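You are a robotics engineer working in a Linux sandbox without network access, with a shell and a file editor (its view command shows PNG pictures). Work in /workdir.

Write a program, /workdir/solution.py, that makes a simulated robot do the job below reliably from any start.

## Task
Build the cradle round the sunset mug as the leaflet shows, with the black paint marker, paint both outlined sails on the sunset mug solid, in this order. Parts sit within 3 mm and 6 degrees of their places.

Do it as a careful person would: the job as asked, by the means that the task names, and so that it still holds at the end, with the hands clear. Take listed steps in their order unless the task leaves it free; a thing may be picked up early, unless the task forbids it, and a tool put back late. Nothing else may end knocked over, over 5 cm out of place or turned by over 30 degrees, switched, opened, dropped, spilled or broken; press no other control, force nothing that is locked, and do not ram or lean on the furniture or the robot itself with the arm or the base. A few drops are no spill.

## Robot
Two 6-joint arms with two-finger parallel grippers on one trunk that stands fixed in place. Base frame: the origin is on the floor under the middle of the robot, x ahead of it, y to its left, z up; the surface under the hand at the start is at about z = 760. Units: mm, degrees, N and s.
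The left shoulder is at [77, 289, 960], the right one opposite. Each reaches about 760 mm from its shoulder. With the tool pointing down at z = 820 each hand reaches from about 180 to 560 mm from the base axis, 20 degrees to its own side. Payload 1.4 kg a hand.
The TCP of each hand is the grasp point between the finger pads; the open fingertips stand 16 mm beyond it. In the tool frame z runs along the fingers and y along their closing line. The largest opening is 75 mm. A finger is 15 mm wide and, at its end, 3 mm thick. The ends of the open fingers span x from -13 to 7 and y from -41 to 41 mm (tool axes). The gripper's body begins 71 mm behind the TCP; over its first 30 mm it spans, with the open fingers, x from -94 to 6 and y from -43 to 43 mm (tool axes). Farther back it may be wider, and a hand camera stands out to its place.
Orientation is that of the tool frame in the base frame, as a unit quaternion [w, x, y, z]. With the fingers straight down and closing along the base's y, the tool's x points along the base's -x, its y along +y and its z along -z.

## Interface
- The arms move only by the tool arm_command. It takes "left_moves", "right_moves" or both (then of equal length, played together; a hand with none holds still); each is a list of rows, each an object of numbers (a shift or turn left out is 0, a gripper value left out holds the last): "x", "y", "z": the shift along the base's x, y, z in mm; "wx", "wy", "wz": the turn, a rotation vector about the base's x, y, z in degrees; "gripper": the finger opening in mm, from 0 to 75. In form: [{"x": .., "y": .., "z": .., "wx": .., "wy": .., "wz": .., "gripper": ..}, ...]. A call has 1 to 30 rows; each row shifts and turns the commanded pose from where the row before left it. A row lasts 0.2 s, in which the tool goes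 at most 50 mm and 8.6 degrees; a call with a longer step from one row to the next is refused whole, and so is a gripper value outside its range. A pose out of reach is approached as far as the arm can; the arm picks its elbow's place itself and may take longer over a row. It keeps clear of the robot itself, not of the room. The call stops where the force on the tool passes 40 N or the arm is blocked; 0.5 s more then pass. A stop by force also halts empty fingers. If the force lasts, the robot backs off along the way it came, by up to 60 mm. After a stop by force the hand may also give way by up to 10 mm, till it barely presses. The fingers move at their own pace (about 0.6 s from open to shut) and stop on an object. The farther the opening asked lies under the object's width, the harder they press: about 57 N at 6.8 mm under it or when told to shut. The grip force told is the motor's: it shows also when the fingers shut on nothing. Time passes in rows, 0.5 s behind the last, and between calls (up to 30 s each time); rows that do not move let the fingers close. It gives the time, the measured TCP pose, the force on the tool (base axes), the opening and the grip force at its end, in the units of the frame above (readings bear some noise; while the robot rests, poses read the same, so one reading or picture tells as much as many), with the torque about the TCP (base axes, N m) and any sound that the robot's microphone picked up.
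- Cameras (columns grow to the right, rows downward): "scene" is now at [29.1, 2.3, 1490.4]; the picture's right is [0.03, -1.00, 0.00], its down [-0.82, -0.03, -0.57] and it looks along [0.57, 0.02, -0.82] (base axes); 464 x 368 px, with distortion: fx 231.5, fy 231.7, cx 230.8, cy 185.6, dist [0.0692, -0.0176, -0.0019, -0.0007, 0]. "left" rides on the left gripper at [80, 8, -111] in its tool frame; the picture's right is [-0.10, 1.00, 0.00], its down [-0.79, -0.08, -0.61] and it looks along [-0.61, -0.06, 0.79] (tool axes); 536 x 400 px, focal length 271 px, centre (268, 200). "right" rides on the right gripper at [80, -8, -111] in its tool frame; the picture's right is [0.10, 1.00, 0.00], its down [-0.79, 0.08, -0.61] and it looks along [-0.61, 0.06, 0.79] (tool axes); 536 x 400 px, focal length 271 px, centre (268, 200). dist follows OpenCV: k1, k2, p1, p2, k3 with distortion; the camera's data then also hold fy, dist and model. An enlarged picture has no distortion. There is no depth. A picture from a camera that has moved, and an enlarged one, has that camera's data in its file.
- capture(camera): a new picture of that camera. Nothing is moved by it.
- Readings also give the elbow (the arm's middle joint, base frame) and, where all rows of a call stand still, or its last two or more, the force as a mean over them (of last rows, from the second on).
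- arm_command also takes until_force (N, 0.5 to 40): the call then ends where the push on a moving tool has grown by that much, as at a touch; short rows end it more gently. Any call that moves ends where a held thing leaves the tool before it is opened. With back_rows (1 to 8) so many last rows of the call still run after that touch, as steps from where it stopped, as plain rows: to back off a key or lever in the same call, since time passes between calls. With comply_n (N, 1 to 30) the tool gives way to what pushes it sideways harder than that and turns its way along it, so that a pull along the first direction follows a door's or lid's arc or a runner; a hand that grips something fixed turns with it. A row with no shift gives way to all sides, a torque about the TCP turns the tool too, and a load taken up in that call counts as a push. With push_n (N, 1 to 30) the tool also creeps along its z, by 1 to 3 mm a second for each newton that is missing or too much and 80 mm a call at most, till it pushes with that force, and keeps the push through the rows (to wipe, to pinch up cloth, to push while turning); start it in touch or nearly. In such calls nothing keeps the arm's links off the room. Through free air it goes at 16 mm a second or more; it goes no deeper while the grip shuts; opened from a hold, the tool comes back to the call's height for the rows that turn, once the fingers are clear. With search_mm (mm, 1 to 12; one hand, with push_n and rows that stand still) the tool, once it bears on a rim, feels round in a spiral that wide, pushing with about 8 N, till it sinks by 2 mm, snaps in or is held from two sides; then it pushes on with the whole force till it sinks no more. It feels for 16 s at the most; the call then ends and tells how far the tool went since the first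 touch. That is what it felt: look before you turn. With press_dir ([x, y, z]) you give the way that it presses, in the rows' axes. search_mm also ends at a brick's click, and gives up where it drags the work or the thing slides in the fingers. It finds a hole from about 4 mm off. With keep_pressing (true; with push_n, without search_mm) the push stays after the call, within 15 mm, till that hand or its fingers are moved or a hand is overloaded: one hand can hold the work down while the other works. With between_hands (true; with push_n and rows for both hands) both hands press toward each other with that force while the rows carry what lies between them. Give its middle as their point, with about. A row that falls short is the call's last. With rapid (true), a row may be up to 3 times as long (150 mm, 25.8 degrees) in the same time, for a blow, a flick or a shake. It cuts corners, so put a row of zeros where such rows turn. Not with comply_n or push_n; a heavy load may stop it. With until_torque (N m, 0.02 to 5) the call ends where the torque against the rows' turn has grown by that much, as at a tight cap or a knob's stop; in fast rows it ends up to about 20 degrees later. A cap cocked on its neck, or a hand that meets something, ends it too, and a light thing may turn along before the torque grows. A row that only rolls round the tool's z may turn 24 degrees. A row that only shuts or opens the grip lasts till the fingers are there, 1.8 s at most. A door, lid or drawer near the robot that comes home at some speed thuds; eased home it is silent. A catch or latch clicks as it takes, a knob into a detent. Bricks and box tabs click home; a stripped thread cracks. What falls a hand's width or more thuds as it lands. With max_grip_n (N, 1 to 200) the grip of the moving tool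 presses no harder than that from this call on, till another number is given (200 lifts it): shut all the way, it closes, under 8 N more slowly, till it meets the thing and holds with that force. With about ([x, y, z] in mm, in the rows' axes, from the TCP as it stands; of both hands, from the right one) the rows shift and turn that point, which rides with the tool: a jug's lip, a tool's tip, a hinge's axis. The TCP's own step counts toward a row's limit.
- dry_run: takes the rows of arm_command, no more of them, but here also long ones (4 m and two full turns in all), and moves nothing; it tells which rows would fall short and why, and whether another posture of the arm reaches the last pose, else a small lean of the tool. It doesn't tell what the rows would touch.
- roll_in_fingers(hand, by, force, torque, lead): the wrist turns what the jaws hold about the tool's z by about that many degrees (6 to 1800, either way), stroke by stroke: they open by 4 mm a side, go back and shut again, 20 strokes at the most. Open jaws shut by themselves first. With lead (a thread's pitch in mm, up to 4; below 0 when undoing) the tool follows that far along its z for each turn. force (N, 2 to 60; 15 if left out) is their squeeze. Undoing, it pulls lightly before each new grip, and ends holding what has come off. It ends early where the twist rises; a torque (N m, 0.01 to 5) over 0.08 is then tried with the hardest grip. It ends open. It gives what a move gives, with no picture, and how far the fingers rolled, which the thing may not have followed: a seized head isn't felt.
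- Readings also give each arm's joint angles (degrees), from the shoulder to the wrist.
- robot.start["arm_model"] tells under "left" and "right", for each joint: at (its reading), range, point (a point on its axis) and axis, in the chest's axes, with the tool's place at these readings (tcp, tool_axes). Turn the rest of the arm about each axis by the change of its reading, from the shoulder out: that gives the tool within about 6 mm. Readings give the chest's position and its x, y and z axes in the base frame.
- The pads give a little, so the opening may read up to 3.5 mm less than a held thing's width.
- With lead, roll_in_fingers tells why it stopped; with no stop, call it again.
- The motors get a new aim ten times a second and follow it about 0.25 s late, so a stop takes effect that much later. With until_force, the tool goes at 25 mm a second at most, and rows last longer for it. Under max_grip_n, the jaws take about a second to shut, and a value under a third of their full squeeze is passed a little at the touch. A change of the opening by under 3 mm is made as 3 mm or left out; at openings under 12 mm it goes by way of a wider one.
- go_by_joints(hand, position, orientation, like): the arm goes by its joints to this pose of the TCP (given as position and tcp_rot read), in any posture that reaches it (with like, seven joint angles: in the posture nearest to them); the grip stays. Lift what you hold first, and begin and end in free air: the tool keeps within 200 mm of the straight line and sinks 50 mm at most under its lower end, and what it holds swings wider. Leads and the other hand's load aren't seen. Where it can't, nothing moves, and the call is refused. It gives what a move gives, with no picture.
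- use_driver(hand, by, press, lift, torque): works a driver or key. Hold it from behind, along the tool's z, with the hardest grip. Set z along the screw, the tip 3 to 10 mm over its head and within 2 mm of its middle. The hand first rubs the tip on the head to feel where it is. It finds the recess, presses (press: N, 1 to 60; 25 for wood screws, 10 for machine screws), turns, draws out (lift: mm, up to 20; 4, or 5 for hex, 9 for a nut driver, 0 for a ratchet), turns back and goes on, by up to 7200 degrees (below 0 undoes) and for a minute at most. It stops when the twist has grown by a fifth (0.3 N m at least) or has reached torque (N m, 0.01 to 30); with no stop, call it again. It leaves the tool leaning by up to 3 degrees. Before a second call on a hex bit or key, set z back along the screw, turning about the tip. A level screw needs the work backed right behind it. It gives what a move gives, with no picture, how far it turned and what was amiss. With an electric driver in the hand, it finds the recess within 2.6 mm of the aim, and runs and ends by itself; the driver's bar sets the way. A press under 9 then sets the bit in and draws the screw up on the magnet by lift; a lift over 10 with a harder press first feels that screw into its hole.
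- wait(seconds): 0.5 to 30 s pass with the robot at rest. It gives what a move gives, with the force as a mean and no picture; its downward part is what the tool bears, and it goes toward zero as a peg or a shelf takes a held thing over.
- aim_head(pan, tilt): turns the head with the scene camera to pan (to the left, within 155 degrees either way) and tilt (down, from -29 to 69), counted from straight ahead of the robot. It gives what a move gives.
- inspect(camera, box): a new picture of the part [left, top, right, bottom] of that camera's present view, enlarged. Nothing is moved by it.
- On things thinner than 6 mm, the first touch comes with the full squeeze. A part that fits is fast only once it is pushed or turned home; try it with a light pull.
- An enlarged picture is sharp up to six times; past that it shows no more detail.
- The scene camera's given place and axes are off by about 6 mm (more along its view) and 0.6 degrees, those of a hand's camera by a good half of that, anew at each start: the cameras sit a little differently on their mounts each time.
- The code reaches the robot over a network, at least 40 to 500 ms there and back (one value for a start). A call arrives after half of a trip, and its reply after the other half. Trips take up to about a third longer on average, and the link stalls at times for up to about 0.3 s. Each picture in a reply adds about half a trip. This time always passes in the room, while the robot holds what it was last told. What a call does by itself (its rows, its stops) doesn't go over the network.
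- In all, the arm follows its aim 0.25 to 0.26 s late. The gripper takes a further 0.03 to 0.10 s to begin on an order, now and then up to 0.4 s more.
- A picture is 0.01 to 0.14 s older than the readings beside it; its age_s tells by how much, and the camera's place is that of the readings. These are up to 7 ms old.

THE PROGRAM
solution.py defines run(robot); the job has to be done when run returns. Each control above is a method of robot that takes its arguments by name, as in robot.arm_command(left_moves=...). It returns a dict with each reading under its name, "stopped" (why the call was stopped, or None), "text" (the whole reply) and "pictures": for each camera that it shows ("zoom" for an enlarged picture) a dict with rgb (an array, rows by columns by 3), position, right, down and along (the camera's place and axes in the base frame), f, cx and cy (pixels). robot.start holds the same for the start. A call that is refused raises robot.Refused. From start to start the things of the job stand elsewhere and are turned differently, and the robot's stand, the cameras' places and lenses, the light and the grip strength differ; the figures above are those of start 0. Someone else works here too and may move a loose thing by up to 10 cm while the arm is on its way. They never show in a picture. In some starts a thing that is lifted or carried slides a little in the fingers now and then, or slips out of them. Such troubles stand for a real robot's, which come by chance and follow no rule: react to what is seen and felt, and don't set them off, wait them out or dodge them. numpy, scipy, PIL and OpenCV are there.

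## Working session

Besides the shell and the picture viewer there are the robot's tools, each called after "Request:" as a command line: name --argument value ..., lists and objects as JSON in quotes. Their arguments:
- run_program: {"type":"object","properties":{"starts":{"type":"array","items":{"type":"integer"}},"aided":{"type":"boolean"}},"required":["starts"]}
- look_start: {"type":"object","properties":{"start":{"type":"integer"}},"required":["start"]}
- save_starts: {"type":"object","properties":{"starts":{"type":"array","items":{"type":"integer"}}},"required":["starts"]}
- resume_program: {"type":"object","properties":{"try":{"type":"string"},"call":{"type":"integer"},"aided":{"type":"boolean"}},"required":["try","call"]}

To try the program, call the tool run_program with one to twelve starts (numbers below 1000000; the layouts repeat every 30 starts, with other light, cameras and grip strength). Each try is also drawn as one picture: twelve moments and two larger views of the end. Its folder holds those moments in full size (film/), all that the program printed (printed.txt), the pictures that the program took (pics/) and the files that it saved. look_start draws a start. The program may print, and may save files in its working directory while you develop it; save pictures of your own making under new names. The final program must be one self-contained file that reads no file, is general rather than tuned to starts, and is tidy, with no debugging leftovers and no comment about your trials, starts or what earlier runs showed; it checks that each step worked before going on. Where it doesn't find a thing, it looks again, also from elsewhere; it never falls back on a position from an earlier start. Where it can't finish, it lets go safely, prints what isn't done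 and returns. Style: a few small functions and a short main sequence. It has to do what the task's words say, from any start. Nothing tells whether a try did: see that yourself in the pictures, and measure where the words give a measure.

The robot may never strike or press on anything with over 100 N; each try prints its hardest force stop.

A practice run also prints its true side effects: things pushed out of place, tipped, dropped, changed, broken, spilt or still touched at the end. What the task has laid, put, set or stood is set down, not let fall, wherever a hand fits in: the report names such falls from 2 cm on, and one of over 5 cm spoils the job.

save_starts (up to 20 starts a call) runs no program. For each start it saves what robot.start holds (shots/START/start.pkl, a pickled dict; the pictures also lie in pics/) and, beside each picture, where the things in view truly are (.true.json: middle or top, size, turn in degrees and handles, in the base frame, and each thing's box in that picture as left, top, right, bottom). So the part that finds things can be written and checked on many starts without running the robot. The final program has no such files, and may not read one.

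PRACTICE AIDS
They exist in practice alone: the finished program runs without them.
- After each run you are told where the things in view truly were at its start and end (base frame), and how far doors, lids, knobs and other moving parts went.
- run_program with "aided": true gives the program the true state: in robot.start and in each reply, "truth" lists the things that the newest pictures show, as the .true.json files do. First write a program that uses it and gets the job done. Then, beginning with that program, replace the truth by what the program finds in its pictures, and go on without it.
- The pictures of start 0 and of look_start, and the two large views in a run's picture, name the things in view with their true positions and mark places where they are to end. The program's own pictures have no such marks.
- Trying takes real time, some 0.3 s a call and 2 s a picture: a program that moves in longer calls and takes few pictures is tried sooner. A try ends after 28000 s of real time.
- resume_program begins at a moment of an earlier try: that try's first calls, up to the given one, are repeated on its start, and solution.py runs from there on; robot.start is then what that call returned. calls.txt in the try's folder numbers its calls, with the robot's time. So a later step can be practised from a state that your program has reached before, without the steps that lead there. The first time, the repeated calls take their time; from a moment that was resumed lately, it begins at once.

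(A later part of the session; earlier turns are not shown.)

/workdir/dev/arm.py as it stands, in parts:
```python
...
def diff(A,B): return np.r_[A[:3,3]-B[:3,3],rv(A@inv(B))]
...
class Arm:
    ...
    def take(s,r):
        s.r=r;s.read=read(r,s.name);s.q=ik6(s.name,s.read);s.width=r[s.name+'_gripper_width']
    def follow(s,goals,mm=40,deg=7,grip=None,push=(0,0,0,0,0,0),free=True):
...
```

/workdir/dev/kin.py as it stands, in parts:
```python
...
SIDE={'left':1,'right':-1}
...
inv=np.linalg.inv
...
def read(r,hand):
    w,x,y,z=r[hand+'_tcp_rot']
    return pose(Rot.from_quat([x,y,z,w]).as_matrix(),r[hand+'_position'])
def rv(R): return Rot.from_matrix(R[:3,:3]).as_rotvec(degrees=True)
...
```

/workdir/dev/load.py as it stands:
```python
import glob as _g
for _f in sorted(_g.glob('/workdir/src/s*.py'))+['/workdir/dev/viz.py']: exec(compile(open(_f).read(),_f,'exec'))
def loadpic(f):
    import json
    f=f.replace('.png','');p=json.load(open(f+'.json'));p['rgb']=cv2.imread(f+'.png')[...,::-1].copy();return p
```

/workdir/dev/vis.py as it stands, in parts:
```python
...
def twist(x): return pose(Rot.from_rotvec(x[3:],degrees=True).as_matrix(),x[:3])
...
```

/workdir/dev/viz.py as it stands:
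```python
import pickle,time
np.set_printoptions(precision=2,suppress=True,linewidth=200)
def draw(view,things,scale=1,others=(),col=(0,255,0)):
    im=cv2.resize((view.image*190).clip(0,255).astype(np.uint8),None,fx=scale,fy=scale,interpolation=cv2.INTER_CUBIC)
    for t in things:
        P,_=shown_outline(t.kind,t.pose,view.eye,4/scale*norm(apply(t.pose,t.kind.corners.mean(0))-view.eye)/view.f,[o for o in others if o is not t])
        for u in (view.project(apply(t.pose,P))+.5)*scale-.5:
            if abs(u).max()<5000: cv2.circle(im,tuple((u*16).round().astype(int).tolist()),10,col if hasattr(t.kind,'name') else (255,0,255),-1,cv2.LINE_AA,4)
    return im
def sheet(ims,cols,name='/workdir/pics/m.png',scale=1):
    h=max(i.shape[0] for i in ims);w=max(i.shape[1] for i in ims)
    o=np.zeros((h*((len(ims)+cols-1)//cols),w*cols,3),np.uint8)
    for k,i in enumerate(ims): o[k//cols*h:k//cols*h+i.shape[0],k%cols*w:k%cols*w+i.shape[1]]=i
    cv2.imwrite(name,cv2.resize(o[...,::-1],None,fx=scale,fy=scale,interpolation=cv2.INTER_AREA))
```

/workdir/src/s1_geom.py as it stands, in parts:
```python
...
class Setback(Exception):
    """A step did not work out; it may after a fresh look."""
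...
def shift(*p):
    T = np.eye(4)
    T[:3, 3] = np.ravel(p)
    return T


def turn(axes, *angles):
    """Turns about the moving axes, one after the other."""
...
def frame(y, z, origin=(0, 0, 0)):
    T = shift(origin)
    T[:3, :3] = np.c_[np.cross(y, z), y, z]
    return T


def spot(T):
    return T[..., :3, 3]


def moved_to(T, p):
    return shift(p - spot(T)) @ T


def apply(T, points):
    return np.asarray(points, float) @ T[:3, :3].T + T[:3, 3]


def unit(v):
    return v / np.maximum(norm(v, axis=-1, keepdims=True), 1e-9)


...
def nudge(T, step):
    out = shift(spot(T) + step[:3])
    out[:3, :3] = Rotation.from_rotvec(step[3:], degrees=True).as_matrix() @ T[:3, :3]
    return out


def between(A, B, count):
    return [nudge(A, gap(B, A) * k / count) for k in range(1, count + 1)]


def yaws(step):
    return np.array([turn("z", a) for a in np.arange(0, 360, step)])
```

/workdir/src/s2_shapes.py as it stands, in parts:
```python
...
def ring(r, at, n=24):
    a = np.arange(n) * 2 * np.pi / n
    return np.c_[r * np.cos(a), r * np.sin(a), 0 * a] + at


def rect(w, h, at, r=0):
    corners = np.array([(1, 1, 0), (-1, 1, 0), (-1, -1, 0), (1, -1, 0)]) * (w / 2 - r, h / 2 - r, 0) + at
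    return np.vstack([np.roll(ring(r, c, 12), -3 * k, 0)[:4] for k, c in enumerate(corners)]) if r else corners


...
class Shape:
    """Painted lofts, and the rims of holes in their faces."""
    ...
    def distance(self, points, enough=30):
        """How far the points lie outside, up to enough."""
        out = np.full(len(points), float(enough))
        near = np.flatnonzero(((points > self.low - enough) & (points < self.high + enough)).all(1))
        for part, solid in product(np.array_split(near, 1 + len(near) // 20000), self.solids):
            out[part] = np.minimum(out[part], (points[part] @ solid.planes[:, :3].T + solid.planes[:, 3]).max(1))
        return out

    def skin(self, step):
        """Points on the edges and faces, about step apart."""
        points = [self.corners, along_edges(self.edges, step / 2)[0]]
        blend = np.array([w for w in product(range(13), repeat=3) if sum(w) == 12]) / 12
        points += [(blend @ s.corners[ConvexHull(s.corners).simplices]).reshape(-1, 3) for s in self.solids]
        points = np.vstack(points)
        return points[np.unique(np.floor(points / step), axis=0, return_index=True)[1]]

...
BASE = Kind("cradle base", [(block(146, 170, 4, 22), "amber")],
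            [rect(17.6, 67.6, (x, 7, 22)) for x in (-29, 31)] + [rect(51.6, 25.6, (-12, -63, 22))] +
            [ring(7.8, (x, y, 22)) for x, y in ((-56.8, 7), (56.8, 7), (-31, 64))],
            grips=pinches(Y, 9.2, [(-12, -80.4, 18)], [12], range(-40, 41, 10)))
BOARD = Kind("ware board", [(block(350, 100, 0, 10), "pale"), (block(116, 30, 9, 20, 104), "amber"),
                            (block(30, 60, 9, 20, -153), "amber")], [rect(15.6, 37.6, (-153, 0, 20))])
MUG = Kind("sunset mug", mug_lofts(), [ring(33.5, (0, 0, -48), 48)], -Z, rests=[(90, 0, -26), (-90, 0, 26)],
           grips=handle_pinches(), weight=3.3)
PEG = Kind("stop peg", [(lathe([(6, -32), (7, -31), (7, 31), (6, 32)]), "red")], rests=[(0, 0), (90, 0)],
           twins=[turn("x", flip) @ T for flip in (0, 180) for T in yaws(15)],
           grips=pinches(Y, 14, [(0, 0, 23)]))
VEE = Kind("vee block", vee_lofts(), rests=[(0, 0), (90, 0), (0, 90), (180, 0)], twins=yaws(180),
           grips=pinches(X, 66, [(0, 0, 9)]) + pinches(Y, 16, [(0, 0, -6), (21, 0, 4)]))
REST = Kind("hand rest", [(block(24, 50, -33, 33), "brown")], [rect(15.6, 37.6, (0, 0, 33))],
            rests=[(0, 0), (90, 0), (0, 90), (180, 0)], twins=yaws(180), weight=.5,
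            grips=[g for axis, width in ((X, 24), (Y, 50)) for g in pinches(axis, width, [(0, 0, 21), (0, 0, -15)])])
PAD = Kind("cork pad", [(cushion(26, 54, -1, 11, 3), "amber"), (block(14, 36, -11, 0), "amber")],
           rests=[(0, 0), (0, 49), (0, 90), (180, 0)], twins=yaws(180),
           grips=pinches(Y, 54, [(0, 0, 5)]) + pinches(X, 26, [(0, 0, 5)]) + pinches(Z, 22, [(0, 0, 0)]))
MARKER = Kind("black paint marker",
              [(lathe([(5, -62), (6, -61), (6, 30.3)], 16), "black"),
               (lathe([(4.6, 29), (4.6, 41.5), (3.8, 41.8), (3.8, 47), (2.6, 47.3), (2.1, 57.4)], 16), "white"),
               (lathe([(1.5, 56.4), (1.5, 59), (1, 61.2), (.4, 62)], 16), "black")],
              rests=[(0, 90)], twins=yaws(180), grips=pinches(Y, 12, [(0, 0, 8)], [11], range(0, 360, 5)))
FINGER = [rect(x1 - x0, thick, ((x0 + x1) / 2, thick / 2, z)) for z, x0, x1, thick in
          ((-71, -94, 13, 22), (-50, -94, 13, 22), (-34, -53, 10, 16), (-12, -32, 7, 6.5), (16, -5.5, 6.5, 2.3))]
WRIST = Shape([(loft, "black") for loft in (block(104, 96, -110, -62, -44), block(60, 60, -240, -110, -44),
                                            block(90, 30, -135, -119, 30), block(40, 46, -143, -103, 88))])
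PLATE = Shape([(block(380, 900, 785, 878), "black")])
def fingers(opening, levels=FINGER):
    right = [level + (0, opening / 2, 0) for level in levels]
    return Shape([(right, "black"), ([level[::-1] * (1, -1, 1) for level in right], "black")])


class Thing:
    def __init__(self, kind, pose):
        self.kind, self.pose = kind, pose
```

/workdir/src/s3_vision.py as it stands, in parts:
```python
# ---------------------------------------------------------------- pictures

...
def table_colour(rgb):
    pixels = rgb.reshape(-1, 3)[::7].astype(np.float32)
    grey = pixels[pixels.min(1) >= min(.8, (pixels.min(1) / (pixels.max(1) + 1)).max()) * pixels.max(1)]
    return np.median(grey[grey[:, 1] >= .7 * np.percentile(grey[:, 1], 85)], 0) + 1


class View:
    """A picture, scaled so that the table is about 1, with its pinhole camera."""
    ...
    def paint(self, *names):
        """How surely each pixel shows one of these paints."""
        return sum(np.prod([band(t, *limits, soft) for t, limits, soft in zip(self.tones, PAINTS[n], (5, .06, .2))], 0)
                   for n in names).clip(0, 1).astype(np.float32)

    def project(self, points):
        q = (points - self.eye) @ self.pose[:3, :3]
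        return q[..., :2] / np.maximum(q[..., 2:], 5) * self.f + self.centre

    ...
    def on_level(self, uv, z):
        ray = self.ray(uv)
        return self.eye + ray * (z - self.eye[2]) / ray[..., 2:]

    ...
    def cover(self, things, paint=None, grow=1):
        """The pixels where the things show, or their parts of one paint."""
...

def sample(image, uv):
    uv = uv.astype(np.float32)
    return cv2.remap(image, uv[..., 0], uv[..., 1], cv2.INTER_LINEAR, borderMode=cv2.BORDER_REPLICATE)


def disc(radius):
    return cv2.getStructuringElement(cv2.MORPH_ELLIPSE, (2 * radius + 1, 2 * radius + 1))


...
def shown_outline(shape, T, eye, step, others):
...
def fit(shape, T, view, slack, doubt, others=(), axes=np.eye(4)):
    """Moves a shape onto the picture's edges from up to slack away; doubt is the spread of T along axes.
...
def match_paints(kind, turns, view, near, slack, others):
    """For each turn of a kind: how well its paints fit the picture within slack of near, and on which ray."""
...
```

View /workdir/pics/m.png

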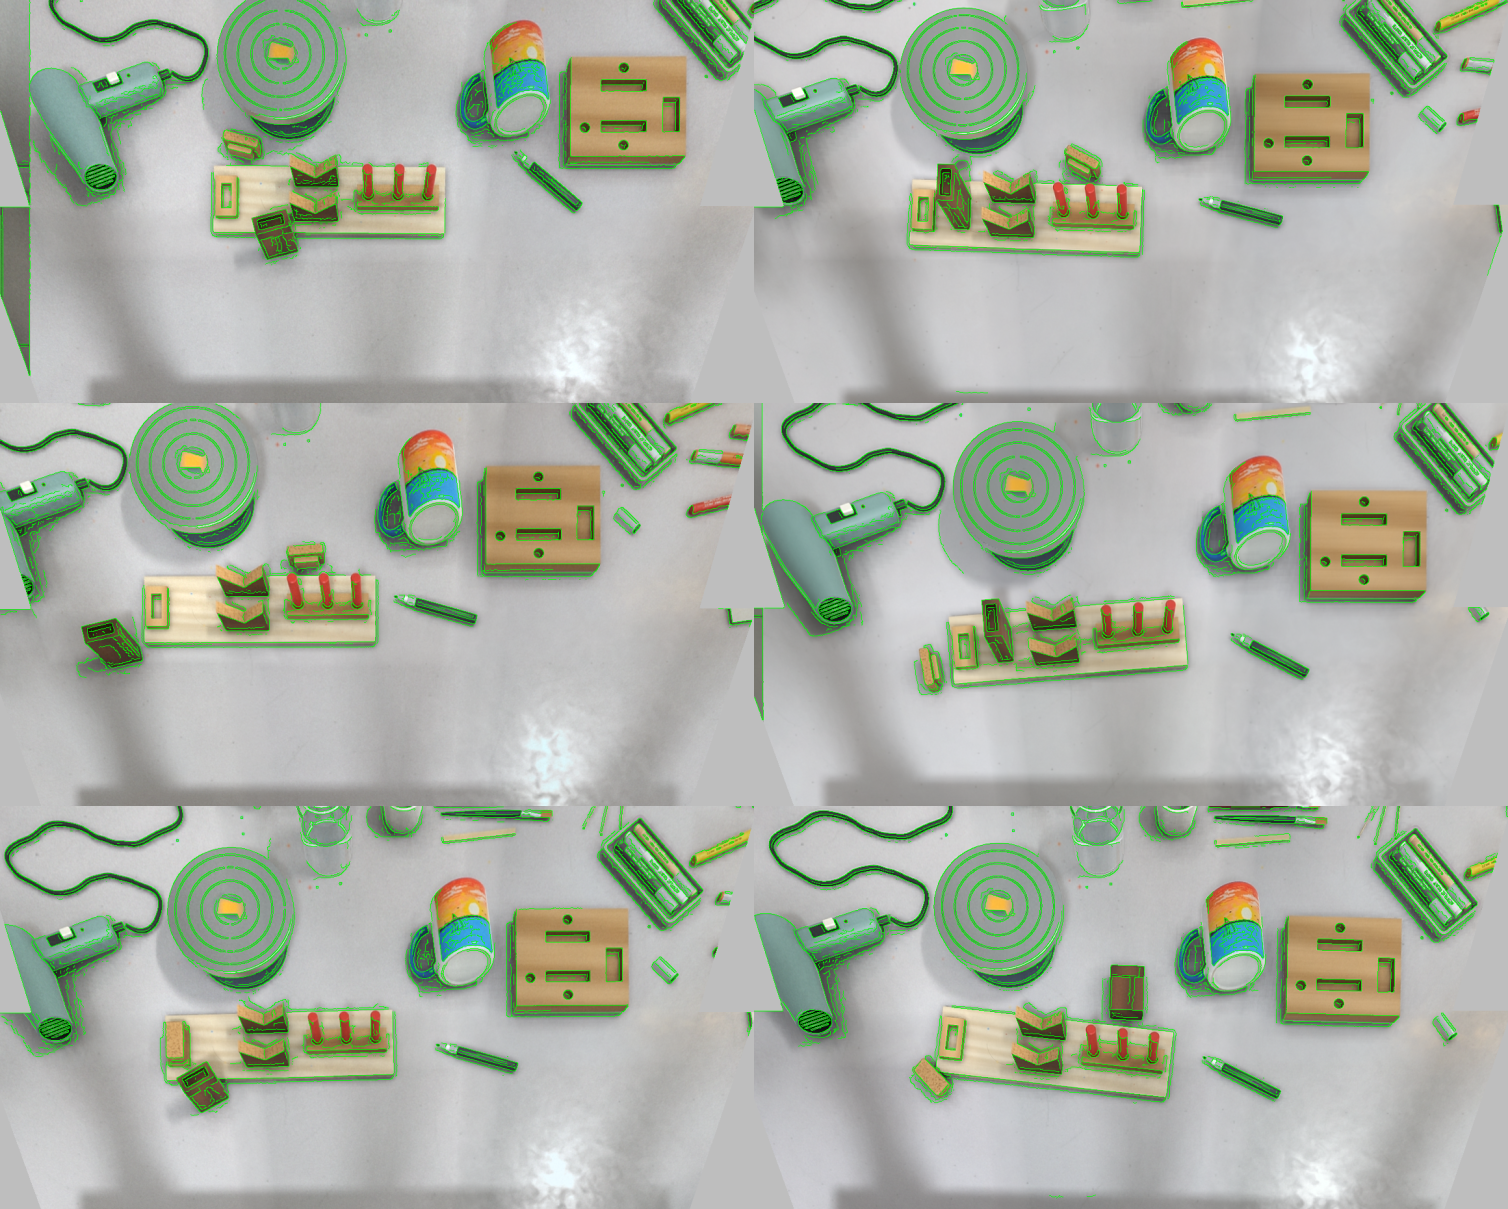

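```bash
cd /workdir/src; cat > s4_arm.py <<'E'
# ---------------------------------------------------------------- arms

LINKS = [((0, 0, 0), "z", 0), ((20, 0, 0), "y", 0), ((0, 0, 264), "y", -90), ((245, 0, 60), "y", 0),
         ((74, 0, 0), "z", 0), ((0, 0, 0), "x", 0)]
JOINT_LOW, JOINT_HIGH = np.array([(-110, -80, 30, -82, -68, -113), (110, 110, 168, 84, 68, 113)])
GIVE = np.degrees(1 / np.array([80e3, 80e3, 80e3, 10e3, 10e3, 10e3]))  # degrees per N mm
RUN_UP = np.array([.9, .7, .7, .7, 1.5, 1.5])
FINGER_POINTS, WRIST_POINTS = Shape([(FINGER, "black")]).skin(11), WRIST.skin(24)
Leg = namedtuple("Leg", "joints pace push", defaults=(25, np.zeros(3)))


def hand_points(opening):
    finger = FINGER_POINTS + (0, opening / 2, 0)
    return np.vstack([finger, finger * (1, -1, 1), WRIST_POINTS])


def pointing(point, bearing, tilt=0, roll=0):
    """The tool at point, turned from straight down by tilt toward bearing."""
    return shift(point) @ turn("zyzy", bearing, -tilt, roll, 180)


def rows_between(A, B, **extra):
    step = gap(B, A)
    count = int(max(norm(step[:3]) / 49, norm(step[3:]) / 8.5)) + 1
    return [dict(zip(("x", "y", "z", "wx", "wy", "wz"), (step / count).tolist()), **extra)] * count


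class Arm:
    """One soft arm. Its true pose is its reading, shifted by offset and turned by twist."""

    def __init__(self, robot, side):
        self.robot, self.side = robot, side
        self.shoulder = np.array([60, 300 * SIDE[side], 960])
        self.offset, self.twist, self.held = np.zeros(3), np.eye(4), None
        self.note(robot.start)
        self.friction, self.lean = np.array([.2, .55, .5, .35, .4, .4]), np.zeros(6)
        self.forget_aim()
        self.lens = robot.start["pictures"][side]
        self.camera = inv(self.reading) @ picture_view(self.lens).pose
        tips, _ = fit(fingers(self.opening, FINGER[2:]), np.eye(4), picture_view(self.lens, self.camera), 6, (3, 3, 3, .1, .1, .1))
        self.camera = inv(tips) @ self.camera

    def note(self, reply):
        self.reading = shift(reply[self.side + "_position"])
        self.reading[:3, :3] = Rotation.from_quat(np.roll(reply[self.side + "_tcp_rot"], -1)).as_matrix()
        self.opening = reply[self.side + "_gripper_width"]

    def forget_aim(self):
        """Starts anew to learn how the robot's commanded pose differs (drift) from the one kept here (aim)."""
        self.aim, self.drift = self.reading, np.zeros(6)
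        self.unsure = np.diag(np.square([5, 5, 5, .6, .6, .6, .1, .2, .2, .15, .15, .15]))

    @property
    def pose(self):
        return shift(self.offset) @ self.reading @ self.twist

    def bearing(self, point):
        return np.degrees(np.arctan2(*(point - self.shoulder)[1::-1]))

    def joints(self, poses):
        T = poses @ inv(self.twist)
        x, y, z = (T[..., :3, k] for k in range(3))
        wrist = spot(T) - 166.3 * z - 44 * x - self.offset - self.shoulder
        out = unit(wrist * (1, 1, 0))
        across = np.cross(Z, out)
        pitch = np.arctan2(-z[..., 2], (z * out).sum(-1))
        r, h = (wrist * out).sum(-1) - 20 - 74 * np.cos(pitch), wrist[..., 2] + 74 * np.sin(pitch)
        upper, lower, span = 264, np.hypot(245, 60), np.hypot(r, h)
        bend = np.arccos(np.clip((span ** 2 - upper ** 2 - lower ** 2) / (2 * upper * lower), -1, 1))
        shoulder = np.arctan2(r, h) - np.arctan2(lower * np.sin(bend), upper + lower * np.cos(bend))
        elbow = bend + np.arctan2(60, 245)
        return np.degrees(np.stack([np.arctan2(out[..., 1], out[..., 0]), shoulder, elbow, pitch - shoulder - elbow + np.pi / 2,
                                    np.arcsin((z * across).sum(-1).clip(-1, 1)),
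                                    np.arctan2((x * across).sum(-1), (y * across).sum(-1))], -1))

    def chain(self, joints):
        """The reading at these joint angles, and each joint's place and axis."""
        T, places, axes = shift(self.shoulder), [], []
        for (link, axis, zero), angle in zip(LINKS, joints):
            T = T @ shift(link) @ turn(axis, angle + zero)
            places.append(spot(T))
            axes.append(T[:3, "xyz".index(axis)])
        return T @ shift(166.3, 0, -44) @ turn("y", 90), np.array(places), np.array(axes)

    def pose_at(self, joints):
        return shift(self.offset) @ self.chain(joints)[0] @ self.twist

    def strain(self, poses):
        """How awkward the poses are; infinite out of reach."""
        q = self.joints(poses)
        spare = np.minimum(q - JOINT_LOW, JOINT_HIGH - q)
        return np.where(spare.min(-1) > 0, np.exp(-spare.clip(0) / 8).sum(-1) + 3 * (1 + poses[..., 2, 2]), np.inf)

    def steps(self, a, b, pace):
        apart = gap(self.chain(a)[0], self.chain(b)[0])
        return int(max(norm(apart[:3]), 6 * norm(apart[3:]), 6 * abs(a - b).max()) / pace) + 2

    def send(self, rows):
        for k in range(0, len(rows), 30):
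            reply = self.robot.arm_command(**{self.side + "_moves": rows[k:k + 30]})
            self.note(reply)
            if reply["stopped"]:
                self.forget_aim()
                raise Setback(f"the {self.side} arm stopped: {reply['stopped']}")

    def command_for(self, joints, push, laden):
        """The pose to ask for so that the arm gets to these joints against friction, its load and a push."""
        T, places, axes = self.chain(joints)
        torque = np.cross(spot(T) - places, push)
        if self.held and laden:
            torque += np.cross(spot(T @ self.held.pose) - places, self.held.kind.weight * Z)
        return nudge(self.chain(joints + self.lean * self.friction + GIVE * (torque * axes).sum(1))[0], self.drift)

    def follow(self, *legs, laden=True, **gripper):
        at, push, rows = self.joints(self.pose), np.zeros(3), []
        for leg in legs:
            start, more = at, []
            for share in np.sin(np.linspace(0, np.pi / 2, self.steps(start, leg.joints, leg.pace) + 1)[1:]) ** 2:
                last, at = at, start + share * (leg.joints - start)
                self.lean = np.clip(self.lean + (at - last) / .1, -1, 1)
                aim = self.command_for(at, push + min(1, 3 * share) * (leg.push - push), laden)
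                more += rows_between(self.aim, aim, **gripper)
                self.aim = aim
            if len(rows) + len(more) > 30:
                self.send(rows)
                rows = []
            rows, push = rows + more, leg.push
        self.send(rows)

    def learn(self, wanted):
        """Updates drift and friction from where a move through free air came to rest."""
        T, places, axes = self.chain(wanted)
        H = np.c_[inv(np.c_[np.radians(np.cross(axes, spot(T) - places)), axes].T), np.diag(self.lean)]
        self.unsure += np.diag(np.square([.4, .4, .4, .04, .04, .04] + [.03] * 6))
        gain = self.unsure @ H.T @ inv(H @ self.unsure @ H.T + np.diag(np.square([.08, .15, .2, .2, .15, .2])))
        change = gain @ (wanted - self.joints(self.pose)).clip(-2, 2)
        self.drift, self.friction = self.drift + change[:6], (self.friction + change[6:]).clip(0, 1.5)
        self.unsure -= gain @ H @ self.unsure

    def go(self, *poses, pace=8, **gripper):
        self.follow(*(Leg(self.joints(T), pace) for T in poses), **gripper)

    def run_up(self, hover, goal):
        """Legs to goal by way of hover on which no joint turns back, so that friction acts alike each time."""
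        a, b = self.joints(hover), self.joints(goal)
        return [Leg(a - RUN_UP * np.where(b - a < -.25, -1, 1) * np.where(abs(b - a) < .25, (1, 1, 1, 1, -1, 1), 1), 8), Leg(a, 6), Leg(b, 3)]

    def grip(self, opening):
        self.send([{"gripper": float(opening)}, {"x": 0}])

    def hiders(self):
        """What the hand itself puts into its camera's view."""
        return [Thing(fingers(self.opening), self.pose)]

    def look(self, points, margin):
        """A picture of these points with a margin round them, enlarged as far as that allows."""
        camera = self.pose @ self.camera
        picture = enlarge(self.robot, self.side, self.lens, apply(inv(camera), points), margin)
        return picture_view(picture, camera, self.lens)


E
python3 - <<'E'
s=open('s3_vision.py').read()
s=s.replace('''def sample(image, uv):''','''def picture_view(picture, pose=None, like=None):
    """A robot's picture as a View; like is a picture of the same camera that shows its colour cast."""
    if pose is None:
        ahead = unit(np.array(picture["along"]))
        pose = frame(unit(np.cross(ahead, picture["right"])), ahead, picture["position"])
    white = table_colour((like or picture)["rgb"])
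    rgb = picture["rgb"] * (white[1] / white)
    return View(rgb / max(table_colour(rgb)[1], np.percentile(rgb[..., 0], 70)), pose, picture["f"], (picture["cx"], picture["cy"]))


def enlarge(robot, camera, lens, points, margin):
    """A new picture of the part of a camera's view that holds these points, given in its own frame."""
    size = np.array(lens["rgb"].shape[1::-1])
    low, high = ((points[:, :2] + m) / points[:, 2:].clip(20) * lens["f"] + (lens["cx"], lens["cy"]) for m in (-margin, margin))
    low, high = low.min(0).clip(0, size - 40), high.max(0).clip(40, size)
    if (high - low > .9 * size[0]).any():
        return robot.capture(camera=camera)["pictures"][camera]
    return robot.inspect(camera=camera, box=np.r_[low, high].astype(int).tolist())["pictures"]["zoom"]


def sample(image, uv):''')
s+='''def best_distinct(turns, scores, count):
    """Indices of the best scoring turns, no two of them alike."""
    scores, chosen = scores.copy(), []
    while len(chosen) < count and scores.max() > 0:
        chosen.append(scores.argmax())
        scores[(turns[:, :3, :3] * turns[chosen[-1], :3, :3]).sum((1, 2)) > 2.8] = 0
    return chosen


'''
open('s3_vision.py','w').write(s)
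s=open('s2_shapes.py').read()
s=s.replace('''    def __init__(self, kind, pose):
        self.kind, self.pose = kind, pose
''','''    """A shape somewhere; seat is the leaflet's step in which it was seen to sit."""

    def __init__(self, kind, pose, lost=False):
        self.kind, self.pose, self.lost, self.seat = kind, pose, lost, None

    @property
    def corners(self):
        return apply(self.pose, self.kind.corners)
''')
open('s2_shapes.py','w').write(s)
E
cat > s5_bench.py <<'E'
# ---------------------------------------------------------------- the table and what is on it

FLAT = (9, 9, .3, .3, .3, 9)


def table_map(views):
    """Joins enlarged pictures into one that looks straight down, with 1 mm pixels on the table."""
    eye = views[0].eye
    y, x = np.meshgrid(np.arange(600, -600, -1.), np.arange(840, 195, -1.))
    total, weight = np.zeros(x.shape + (3,)) + 1e-3, np.zeros(x.shape + (1,)) + 1e-3
    for view in views:
        uv = view.project(np.dstack([x, y, 0 * x + TABLE]))
        share = np.minimum(uv, np.array(view.image.shape[1::-1]) - 1 - uv).min(2, keepdims=True).clip(0, 30)
        total, weight = total + share * sample(view.image, uv), weight + share
    return View(total / weight, frame(-X, -Z, eye), eye[2] - TABLE, (600 - eye[1], 840 - eye[0]))


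class Bench:
    """Where things are, as the head camera sees them."""

    def __init__(self, robot):
        self.robot, self.view, self.clutter, self.decoys = robot, None, [], []
        self.things = [Thing(kind, shift(500, 0, TABLE), lost=True)
                       for kind in (BASE, BOARD, MUG, PEG, PEG, PEG, VEE, VEE, REST, PAD, MARKER)]

    def the(self, kind):
        return next(t for t in self.things if t.kind is kind)

    def but(self, *left_out):
        return [t for t in self.things if not t.lost and t not in left_out]

    def obstacles(self, *left_out):
        return self.but(*left_out) + self.clutter + [Thing(PLATE, np.eye(4))]

    def survey(self):
        """Pictures the whole table anew and finds everything in it."""
        lens = self.robot.capture(camera="scene")["pictures"]["scene"]
        back = inv(picture_view(lens).pose)
        tiles = [apply(back, rect(325, 400, (x, y, TABLE))) for x in (355, 680) for y in (-400, 0, 400)]
        self.take_stock(table_map([picture_view(enlarge(self.robot, "scene", lens, tile, 20)) for tile in tiles]))

    def take_stock(self, view):
        self.view = view
        for thing in self.but():
            self.recheck(thing)
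        for thing in self.things:
            if thing.lost:
                self.search(thing)
        if not self.clutter and len(self.but()) == len(self.things):
            self.find_clutter()

    def put(self, thing, pose):
        """Notes a new pose; what sits in the base goes with it."""
        for rider in self.things if thing.kind is BASE else ():
            if rider.seat:
                rider.pose = pose @ inv(thing.pose) @ rider.pose
        thing.pose, thing.lost = pose, False

    def recheck(self, thing):
        pose, hits = fit(thing.kind, thing.pose, self.view, 5, FLAT, self.but(thing))
        if len(hits) > 25 and hits.mean() < (.3 if thing.seat else .55):
            thing.lost, thing.seat = True, None
            if thing.kind is BASE:
                self.search(thing)
        elif not thing.seat:
            self.put(thing, pose)

    def rested(self, kind, T, ray):
        """The pose on this ray of the head camera at which the shape just touches what is under it."""
        slabs = [t for t in self.but() if t.kind in (BASE, BOARD) and kind.radius < 70]
        for height in range(24):
            level = TABLE + height - apply(T, kind.corners)[:, 2].min() + T[2, 3]
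            T = moved_to(T, self.view.eye + ray * (level - self.view.eye[2]) / ray[2])
            inside = [(apply(inv(s.pose) @ T, kind.points), s.kind.solids[0].corners.max(0)) for s in slabs]
            if not any((abs(p) < top - (3, 3, .4)).all(1).any() for p, top in inside):
                break
        return T

    def unlikely(self, thing, place):
        """Counts against places far from where a thing was, and those where a hand did not find it."""
        return norm(place - spot(thing.pose)) / 1500 + sum(.15 for t, p in self.decoys if t is thing and norm(p - place) < 30)

    def likely_places(self, thing, others):
        """The middles of the patches that have about this thing's paints and size."""
        view, kind = self.view, thing.kind
        mask = sum(view.paint(p) * (1 - .6 * view.cover(others, p, 3)) for p in kind.paints if p != "white")
        mask = cv2.resize(mask, None, fx=.25, fy=.25, interpolation=cv2.INTER_AREA)
        size = np.median(kind.high - kind.low) / 10 + 1
        blobs = cv2.GaussianBlur(mask, (0, 0), size) - .7 * cv2.GaussianBlur(mask, (0, 0), 2 * size)
        v, u = np.nonzero((blobs == cv2.dilate(blobs, disc(int(size) + 1))) & (blobs > .04))
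        places = view.on_level(np.c_[u, v] * 4 + 1.5, TABLE + 20)
        return places[np.argsort([self.unlikely(thing, p) for p in places] - blobs[v, u])[:6]]

    def search(self, thing):
        """Looks for a lost thing in all the ways it can rest."""
        kind, others, best = thing.kind, self.but(thing) + self.clutter, (.4, None)
        turns = np.array([yaw @ rest for rest in kind.rests for yaw in yaws(15 if kind.radius < 50 else 5)])
        for place in self.likely_places(thing, others):
            scores, rays = match_paints(kind, turns, self.view, place, .6 * kind.radius, others)
            for k in best_distinct(turns, scores - .35, 5):
                score = scores[k] - self.unlikely(thing, place)
                if score + .5 > best[0]:
                    T, hits = fit(kind, self.rested(kind, turns[k], rays[k]), self.view, 3 + kind.radius / 12, FLAT, self.but(thing))
                    best = max(best, (score + .5 * hits.mean(), T), key=lambda b: b[0])
        if best[1] is not None:
            self.put(thing, best[1])

    def find_clutter(self):
        """Everything else on the table, as upright prisms."""
        view = self.view
        shade = cv2.GaussianBlur((view.tones[2] * 100 + 200).clip(0, 200).astype(np.uint8), (0, 0), .8)
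        mask = (cv2.Canny(shade, 14, 30, L2gradient=True) > 0) | (view.paint("white") < .5)
        mask = cv2.morphologyEx(mask * (1 - view.cover(self.things, grow=10)), cv2.MORPH_CLOSE, disc(11))
        ground = view.on_level(np.dstack(np.meshgrid(*map(range, mask.shape[::-1]))), TABLE)
        shadows = view.cover(self.things, grow=22)
        for height in (14, 58):
            foot = cv2.morphologyEx(mask & sample(mask, view.project(ground + .8 * height * Z)), cv2.MORPH_OPEN, disc(height // 4 + 1))
            for contour in cv2.findContours(foot, cv2.RETR_EXTERNAL, cv2.CHAIN_APPROX_SIMPLE)[0]:
                rim = cv2.approxPolyDP(cv2.convexHull(contour), 1, True)[:, 0]
                if len(rim) > 2 and not shadows[tuple(rim.mean(0).astype(int)[::-1])]:
                    rim = view.on_level(rim, TABLE)
                    self.clutter.append(Thing(Shape([([rim, rim + height * Z], "any")]), np.eye(4)))


E
cat > s6_plan.py <<'E'
# ---------------------------------------------------------------- planning

Step = namedtuple("Step", "kind host place depth away")
LEAFLET = [Step(VEE, BASE, shift(31, 7, 34) @ turn("z", 90), 10, (0, 0, 0)),
           Step(VEE, BASE, shift(-29, 7, 34) @ turn("z", 90), 10, (0, 0, 0)),
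           Step(PEG, BASE, shift(-31, 64, 44), 10, (0, 10, 0)),
           Step(MUG, BASE, frame(Z, X, (0, 7, 83)), 0, (0, 0, 25)),
           Step(PEG, BASE, shift(56.8, 7, 44), 10, (25, 0, 0)),
           Step(PEG, BASE, shift(-56.8, 7, 44), 10, (-25, 0, 0)),
           Step(REST, BASE, shift(-12, -63, 45) @ turn("z", 90), 10, (0, -15, 0)),
           Step(PAD, REST, shift(0, 0, 34), 10, (0, -15, 0))]
Plan = namedtuple("Plan", "cost arm thing tool width put final")
HOVER, SET_DOWN_COST = 14, 3


def room(poses, points, obstacles, enough=30):
    """For each pose, how far each of its points is from the nearest obstacle."""
    placed = (points @ poses[:, :3, :3].transpose(0, 2, 1) + spot(poses)[:, None]).reshape(-1, 3)
    free = np.full(len(placed), float(enough))
    low, high = placed.min(0) - enough, placed.max(0) + enough
    for other in obstacles:
        if (other.corners.max(0) > low).all() and (other.corners.min(0) < high).all():
            free = np.minimum(free, other.kind.distance(apply(inv(other.pose), placed), enough))
    return free.reshape(len(poses), -1)


def heights(poses, points):
    return poses[:, 2, :3] @ points.T + poses[:, 2, 3:] - TABLE


def tool_costs(arm, poses, openings, obstacles, thin=1):
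    """Strain plus a cost for being cramped; infinite where the hand would hit something."""
    costs, openings = arm.strain(poses).ravel(), np.broadcast_to(openings, poses.shape[:-2]).ravel()
    flat = poses.reshape(-1, 4, 4)
    for opening in np.unique(openings):
        points = hand_points(min(opening, 75))
        play = np.minimum(.03 * norm(points - (0, 0, 16), axis=1), 6)
        index = np.flatnonzero((costs < 4) & (openings == opening))
        for part in np.array_split(index, 1 + len(index) // 1500):
            free = (heights(flat[part], points) - play + np.where(points[:, 2] > 0, 8, 2)).min(1)
            free[heights(flat[part], np.array([(-5.5, 0, 16), (6.5, 0, 16)])).min(1) < -2.5] = -1
            if (free > 0).any():
                around = (room(flat[part[free > 0]], points[::thin], obstacles, 20) - play[::thin]).min(1)
                free[free > 0] = np.minimum(free[free > 0] + 3, around)
            costs[part] += np.where(free > 0, 2.5 * np.exp(-free.clip(0) / 3), np.inf)
    return np.where(arm.strain(flat) < 4, costs, np.inf).reshape(poses.shape[:-2])


def grip_costs(arm, kind, poses, obstacles, way_out, thin=1):
    """The cost of each grip on a kind at each of these poses, with its way out in reach too."""
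    tools = poses[:, None] @ kind.grips
    costs = tool_costs(arm, tools, kind.widths + 12, obstacles, thin) + kind.grip_costs / 2
    return np.where(np.isfinite(arm.strain(shift(way_out) @ tools)), costs, np.inf)


def seat_costs(arm, bench, thing, step):
    """The cost of seating a thing with each grip, and the pose it would then get."""
    places = bench.the(step.host).pose @ step.place @ thing.kind.twins
    way_out = bench.the(BASE).pose[:3, :3] @ step.away + (step.depth + HOVER + 10) * Z
    costs = grip_costs(arm, thing.kind, places, bench.obstacles(thing), way_out)
    return 1.5 * costs.min(0), places[costs.argmin(0)]


def free_spot(arm, bench, thing):
    """A clear place on the table that this arm reaches well."""
    liked = np.array([330, 330, TABLE] if arm.side == "left" else [340, -430, TABLE])
    spots = np.array([shift(x, y * SIDE[arm.side], TABLE + 5) for x in range(290, 480, 20) for y in range(150, 460, 20)])
    free = room(spots, np.zeros((1, 3)), bench.obstacles(thing), 110 + thing.kind.radius)[:, 0]
    return spot(spots[np.argmax(free - .3 * norm(spot(spots) - liked, axis=1))]) - 5 * Z


def resting_costs(arm, bench, thing):
    """Poses in which a thing can be set down, and for each the cost of each grip and the twin that it takes."""
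    kind, place = thing.kind, free_spot(arm, bench, thing)
    rests = [shift(place - apply(rest, kind.corners)[:, 2].min() * Z) @ turn("z", arm.bearing(place)) @ yaw @ rest @ kind.twins
             for rest in kind.rests for yaw in yaws(30)]
    costs = np.array([grip_costs(arm, kind, poses, bench.obstacles(thing), 35 * Z, 4) for poses in rests])
    return np.array(rests), costs.min(1), costs.argmin(1)


def plan_move(arm, bench, thing, final_costs, places, direct=True):
    """The first pick and put of the cheapest way to hold a thing in a grip with a finite final cost."""
    kind = thing.kind
    picks = grip_costs(arm, kind, thing.pose @ kind.twins, bench.obstacles(thing), 35 * Z)
    onward, final = final_costs, np.full(len(final_costs), direct)
    if np.isfinite(picks).any() and not (direct and (picks + final_costs).min() < SET_DOWN_COST + 1.5):
        rests, holds, twins = resting_costs(arm, bench, thing)
        for _ in range(3):
            by_rest = holds + SET_DOWN_COST + (holds + onward).min(1, keepdims=True)
            onward = np.minimum(final_costs, by_rest.min(0))
        final &= final_costs <= onward
        onward = np.where(final, final_costs, by_rest.min(0))
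        rest = by_rest.argmin(0)
        places = np.where(final[:, None, None], places, rests[rest, twins[rest, range(len(rest))]])
    twin, grip = np.unravel_index((picks + onward).argmin(), picks.shape)
    return Plan(picks[twin, grip] + onward[grip], arm, thing, kind.twins[twin] @ kind.grips[grip], kind.widths[grip],
                places[grip] @ inv(kind.twins[twin]), final[grip])


def raised(arm, joints, height):
    """Joint angles that put the tool higher: straight up where the arm can, else by its shoulder."""
    higher = shift(height * Z) @ arm.pose_at(joints)
    if np.isfinite(arm.strain(higher)):
        return arm.joints(higher)
    return joints - (0, np.degrees(height / norm(spot(higher) - arm.shoulder)), 0, 0, 0, 0)


def spare_room(arm, route, points, obstacles):
    """By how much a route keeps more than a safe distance; near its ends it need not beat them."""
    poses = np.array([arm.pose_at(q) for a, b in zip(route, route[1:]) for q in np.linspace(a, b, arm.steps(a, b, 14))])
    free = np.minimum(room(poses, points, obstacles, 20), heights(poses, points)).min(1)
    wanted = [free[end] - 1 + .12 * norm(spot(poses) - spot(poses[end]), axis=1) - 2 for end in (0, -1)]
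    return (free - np.minimum(14, np.minimum(*wanted))).min()


def travel(arm, bench, goal, **gripper):
    """Goes to a pose on the lowest route that is clear of everything."""
    start, end = arm.joints(arm.pose), arm.joints(goal)
    points = hand_points(max(arm.opening, gripper.get("gripper", 0)))
    if arm.held:
        points = np.vstack([points, apply(arm.held.pose, arm.held.kind.points)])
    best = (-6, None)
    for up, down in sorted(product((0, 25, 55, 90, 130, 170), repeat=2), key=lambda lifts: sum(lifts) + max(lifts)):
        route = [start] + [raised(arm, q, lift) for q, lift in ((start, up), (end, down)) if lift] + [end]
        best = max(best, (spare_room(arm, route, points, bench.obstacles()), route), key=lambda b: b[0])
        if best[0] > 0:
            break
    if best[1] is None:
        raise Setback(f"no clear way for the {arm.side} hand")
    arm.follow(*(Leg(q, 18 if arm.held else 28) for q in best[1][1:]), **gripper)
    arm.learn(end)


def drag_route(arm, bench, tool):
    """Poses through which the base slides to a clear place between the arms, the mug's axis toward this arm."""
    base, obstacles = bench.the(BASE), bench.obstacles(bench.the(BASE))[:-1]
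    points = np.vstack([BASE.points, apply(tool, hand_points(10)[::4])])
    ends = np.array([shift(p) @ turn("z", arm.bearing(p)) for p in product(range(260, 351, 10), range(-70, 21, 15), [TABLE])])
    end = ends[np.argmax(room(ends, points, obstacles, 22).min(1) + ends[:, 0, 3] / 8 - abs(ends[:, 1, 3] + 10) / 8)]
    best = (0, None)
    for x, y, share in product(range(280, 480, 40), range(-400, -100, 50), (.3, .7, 1)):
        via = moved_to(nudge(base.pose, share * gap(end, base.pose)), np.array([x, y, TABLE]))
        poses = np.array(between(base.pose, via, 14) + between(via, end, 14))
        if np.isfinite(arm.strain(poses @ tool)).all():
            free = room(poses, points, obstacles, 45).min(1)
            length = norm(np.diff(spot(poses), axis=0), axis=1).sum()
            best = max(best, (free.min() + free.mean() / 3 - length / 60, [via, end]), key=lambda b: b[0])
    if best[1] is None:
        raise Setback("no clear way for the cradle base")
    return best[1]


E
cat > s7_skills.py <<'E'
# ---------------------------------------------------------------- looking with a hand

def park(arm, bench):
    travel(arm, bench, pointing((200, 560 * SIDE[arm.side], 1000), 60 * SIDE[arm.side], 10))


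def view_from_above(arm, bench, thing):
    """Takes the open hand to where its camera sees the thing best, and gives that picture."""
    target, size = spot(thing.pose), thing.kind.radius
    poses = np.array([pointing(target, arm.bearing(target), tilt, roll) @ shift(.15 * size, 0, -75 - size)
                      for tilt in (0, 12, 25, 37, 50) for roll in (0, -40, 40, -80, 80)])
    costs = tool_costs(arm, poses, 75, bench.obstacles())
    shown = np.array([len(shown_outline(thing.kind, thing.pose, spot(T @ arm.camera), 3, bench.but(thing))[0]) for T in poses])
    if not np.isfinite(costs).any():
        raise Setback(f"the {thing.kind.name} is out of the {arm.side} hand's reach")
    travel(arm, bench, poses[np.argmin(costs - 3 * shown / (shown.max() + 1))], gripper=75)
    return arm.look(thing.corners, 30)


def anchor(arm, thing, seen):
    """Corrects the arm's idea of itself so that the thing is seen where it is known to be."""
    if thing.kind is BASE:
        pose = thing.pose @ inv(seen) @ arm.pose
        arm.offset, arm.twist = spot(pose) - spot(arm.reading), moved_to(inv(arm.reading) @ pose, np.zeros(3))
    else:
        arm.offset = arm.offset + spot(thing.pose) - spot(seen)
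        thing.pose = moved_to(seen, spot(thing.pose))


def possible_turns(thing):
    if thing.kind in (BASE, MUG):
        return np.array([turn("z", a) @ thing.pose for a in range(-9, 10, 3)])
    leans = [turn(axis, a) for axis in "xy" for a in range(0, 360, 20)] if thing.kind in (REST, PAD) else []
    return np.array([thing.pose] + [yaw @ T for T in thing.kind.rests + leans[1:9] + leans[19:27] for yaw in yaws(15)])


def examine(arm, bench, thing):
    """Finds just how a thing lies, from the hand's picture and the head's together."""
    kind, others, turns = thing.kind, bench.but(thing), possible_turns(thing)
    near = view_from_above(arm, bench, thing)
    far_scores, far_rays = match_paints(kind, turns, bench.view, spot(thing.pose), 15, others)
    near_scores, near_rays = match_paints(kind, turns, near, spot(thing.pose), 25, others)
    found = []
    for k in best_distinct(turns, (far_scores + near_scores) * (near_scores > .3), 10):
        T = bench.rested(kind, turns[k], far_rays[k])
        seen = moved_to(T, near.eye + near_rays[k] * norm(spot(T) - near.eye))
        tilt = 3 if kind in (BASE, MUG, MARKER) else 10
        seen, hits = fit(kind, seen, near, 3 + kind.radius / 10, (6, 6, 4, tilt, tilt, 10), others + arm.hiders())
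        T, far_hits = fit(kind, moved_to(seen, spot(T)), bench.view, 4, (9, 9, .3, .5, .5, 1), others)
        paints = sum(match_paints(kind, [P], view, spot(P), 1, others)[0][0] for P, view in ((seen, near), (T, bench.view)))
        if hits.mean() > .5:
            found.append((paints + .5 * (hits.mean() + far_hits.mean()), T, seen))
    if not found:
        thing.lost = True
        bench.decoys.append((thing, spot(thing.pose)))
        raise Setback(f"the {kind.name} is not where it was")
    _, T, seen = max(found, key=lambda f: f[0])
    if kind is not BASE:
        ray = unit(spot(T) - bench.view.eye)
        T = bench.rested(kind, T, ray)
        rise = seen[2, 3] - T[2, 3]
        thing.pose = shift(ray * rise / ray[2] * (abs(rise) > 6)) @ T
    anchor(arm, thing, seen)


def refit(arm, bench, thing, doubt, slack=5, axes=np.eye(4)):
    """The pose at which a new picture from the hand shows a thing that is about where it is thought to be."""
    others = bench.but(thing) + arm.hiders()
    if arm.held and arm.held.kind is not thing.kind:
        others.append(Thing(arm.held.kind, arm.pose @ arm.held.pose))
    view = arm.look(thing.corners, slack + 5)
    pose, hits = max((fit(thing.kind, thing.pose, view, s, doubt, others, axes) for s in (slack / 2, slack, 2 * slack)),
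                     key=lambda f: f[1].mean())
    if hits.mean() < .45:
        raise Setback(f"the {thing.kind.name} is not seen where it should be")
    return pose


def sight(arm, bench, thing):
    tilt = 1 if thing.kind in (PEG, MARKER, MUG) else 2
    anchor(arm, thing, refit(arm, bench, thing, (3, 3, 2, tilt, tilt, 3)))


def gauge(arm, bench):
    """Measures how the held thing sits between the fingers."""
    kind = arm.held.kind
    doubt = (4, 4, 4, 6, 6, 6) if kind is MUG else (3, .5, 3, 1, 6, 1)
    arm.held.pose = inv(arm.pose) @ refit(arm, bench, Thing(kind, arm.pose @ arm.held.pose), doubt, 6, arm.pose)


# ---------------------------------------------------------------- picking and placing

def grasp(arm, bench, thing, tool, width):
    """Closes the fingers on a thing; tool is the hand's pose in the thing's frame."""
    opening = min(width + 16, 75)
    back = shift(12 * Z - 16 * (thing.pose @ tool)[:3, 2])
    arm.grip(opening)
    travel(arm, bench, back @ thing.pose @ tool)
    sight(arm, bench, thing)
    goal, trim = thing.pose @ tool, np.zeros(3)
    tips = np.array(list(product((-5.5, 6.5), (-opening / 2 - 2, opening / 2 + 2), [16])))
    sunk = max(0, .5 - heights(goal[None], tips).min())
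    goal = shift(goal[:3, 2] * sunk / goal[2, 2]) @ goal
    for _ in range(4):
        arm.follow(*arm.run_up(shift(trim) @ back @ goal, shift(trim) @ goal))
        miss = spot(arm.pose) - spot(goal)
        if norm(miss) < 2.2:
            break
        trim -= .8 * miss.clip(-3, 3)
    if norm(miss) > 5:
        raise Setback(f"the fingers do not get round the {thing.kind.name}")
    if sunk:
        arm.grip(width + 4)
        arm.follow(Leg(arm.joints(shift(-2 * Z) @ arm.pose), 3, -1.5 * Z))
    arm.grip(0)
    if not width - 4.5 < arm.opening < width + 3:
        raise Setback(f"the fingers missed the {thing.kind.name}")


def pick(plan, bench):
    arm, thing = plan.arm, plan.thing
    grasp(arm, bench, thing, plan.tool, plan.width)
    felt = inv(arm.pose) @ thing.pose @ plan.tool
    arm.held, thing.lost, thing.seat = Thing(thing.kind, shift(spot(felt) * (1, 0, 1)) @ inv(plan.tool)), True, None
    arm.go(shift(32 * Z) @ arm.pose, pace=4)
    gauge(arm, bench)


def let_go(arm, away=np.zeros(3)):
    """Eases off, opens a little and draws back."""
    arm.lean *= 0
    arm.follow(Leg(arm.joints(arm.pose)), laden=False)
    arm.held = None
    arm.grip(min(arm.opening + 12, 75))
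    clear = shift(12 * Z - 14 * arm.pose[:3, 2] + .2 * away) @ arm.pose
    arm.go(clear, shift(12 * Z + .8 * away) @ clear, pace=5)


def set_down(arm, bench, thing, place):
    travel(arm, bench, shift(20 * Z) @ place @ inv(arm.held.pose))
    gauge(arm, bench)
    goal = nearest_twin(thing.kind, place, arm.pose @ arm.held.pose) @ inv(arm.held.pose)
    arm.follow(Leg(arm.joints(goal), 3), Leg(arm.joints(shift(-3 * Z) @ goal), 3, -(1 + thing.kind.weight / 2) * Z))
    thing.pose = arm.pose @ arm.held.pose
    let_go(arm)


def nearest_twin(kind, place, pose):
    """Of the poses that look like place, the one turned least from pose."""
    twins = kind.twins if kind not in (PEG, MARKER) else np.array([T @ yaw for T in kind.twins[[0, -1]] for yaw in yaws(1)])
    return place @ twins[((place @ twins)[:, :3, :3] * pose[:3, :3]).sum((1, 2)).argmax()]


def aim_at_seat(arm, bench, step):
    """Looks at the base and at what takes the part, and gives the part's place."""
    sight(arm, bench, bench.the(BASE))
    host = bench.the(step.host)
    if host.kind is not BASE:
        host.pose = refit(arm, bench, host, (.7, .7, .2, .4, .4, 1), 3)
    return host.pose @ step.place


def insert(arm, bench, step):
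    """Lands the held part lightly, sees how far off it is and tries again, till it sinks into its seat."""
    trim, depth = np.zeros(6), step.depth
    place = aim_at_seat(arm, bench, step)
    gauge(arm, bench)
    for attempt in range(16):
        place = nearest_twin(step.kind, place, arm.pose @ arm.held.pose)
        asked, held = shift(ring(.6, 0, 16)[7 * attempt % 16] * (attempt > 3)) @ place, arm.held.pose
        hover, landing = (shift(lift * Z) @ nudge(asked, trim) @ inv(held) for lift in (depth + HOVER - 3, depth - 3))
        arm.follow(*arm.run_up(hover, landing), Leg(arm.joints(landing), 3, -1.5 * Z))
        trim -= .8 * gap(arm.pose @ held, asked).clip(-4, 4) * (1, 1, 0, 0, 0, 1)
        seen = aim_at_seat(arm, bench, step)
        gauge(arm, bench)
        off = gap(arm.pose @ arm.held.pose, nearest_twin(step.kind, seen, place))
        if off[2] < depth - 3.5 or norm(off[:2]) < 1 and off[2] < 2:
            return arm.follow(Leg(arm.joints(shift(-(off[2] + 1) * Z) @ arm.pose), 2, -3 * Z))
        place = seen
    raise Setback(f"the {step.kind.name} does not go into its seat")


def seat(arm, bench, thing, step, place):
    """Puts the held part into its seat, lets go and checks how it sits."""
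    away = bench.the(BASE).pose[:3, :3] @ step.away
    travel(arm, bench, shift(away + (step.depth + HOVER + 4) * Z) @ place @ inv(arm.held.pose))
    insert(arm, bench, step)
    thing.pose, thing.lost = arm.pose @ arm.held.pose, False
    let_go(arm, away * (1, 1, 0))
    place = aim_at_seat(arm, bench, step)
    thing.pose = place = nearest_twin(thing.kind, place, thing.pose)
    thing.pose = refit(arm, bench, thing, (2, 2, 2, 3, 3, 3))
    off = gap(thing.pose, nearest_twin(thing.kind, place, thing.pose))
    if norm(off[:3]) > 2.6 or norm(off[3:]) > 5:
        raise Setback(f"the {thing.kind.name} does not sit right")
    thing.seat = step


def take(bench, plans, replan):
    """Picks up a thing by the cheapest of these plans, made anew after a close look; gives that plan."""
    plan = min(plans, key=lambda p: (p.cost, norm(spot(p.thing.pose) - p.arm.shoulder)))
    examine(plan.arm, bench, plan.thing)
    plan = replan(plan.arm, plan.thing)
    if not np.isfinite(plan.cost):
        raise Setback(f"no way to take hold of the {plan.thing.kind.name}")
    pick(plan, bench)
    if not plan.final:
        set_down(plan.arm, bench, plan.thing, plan.put)
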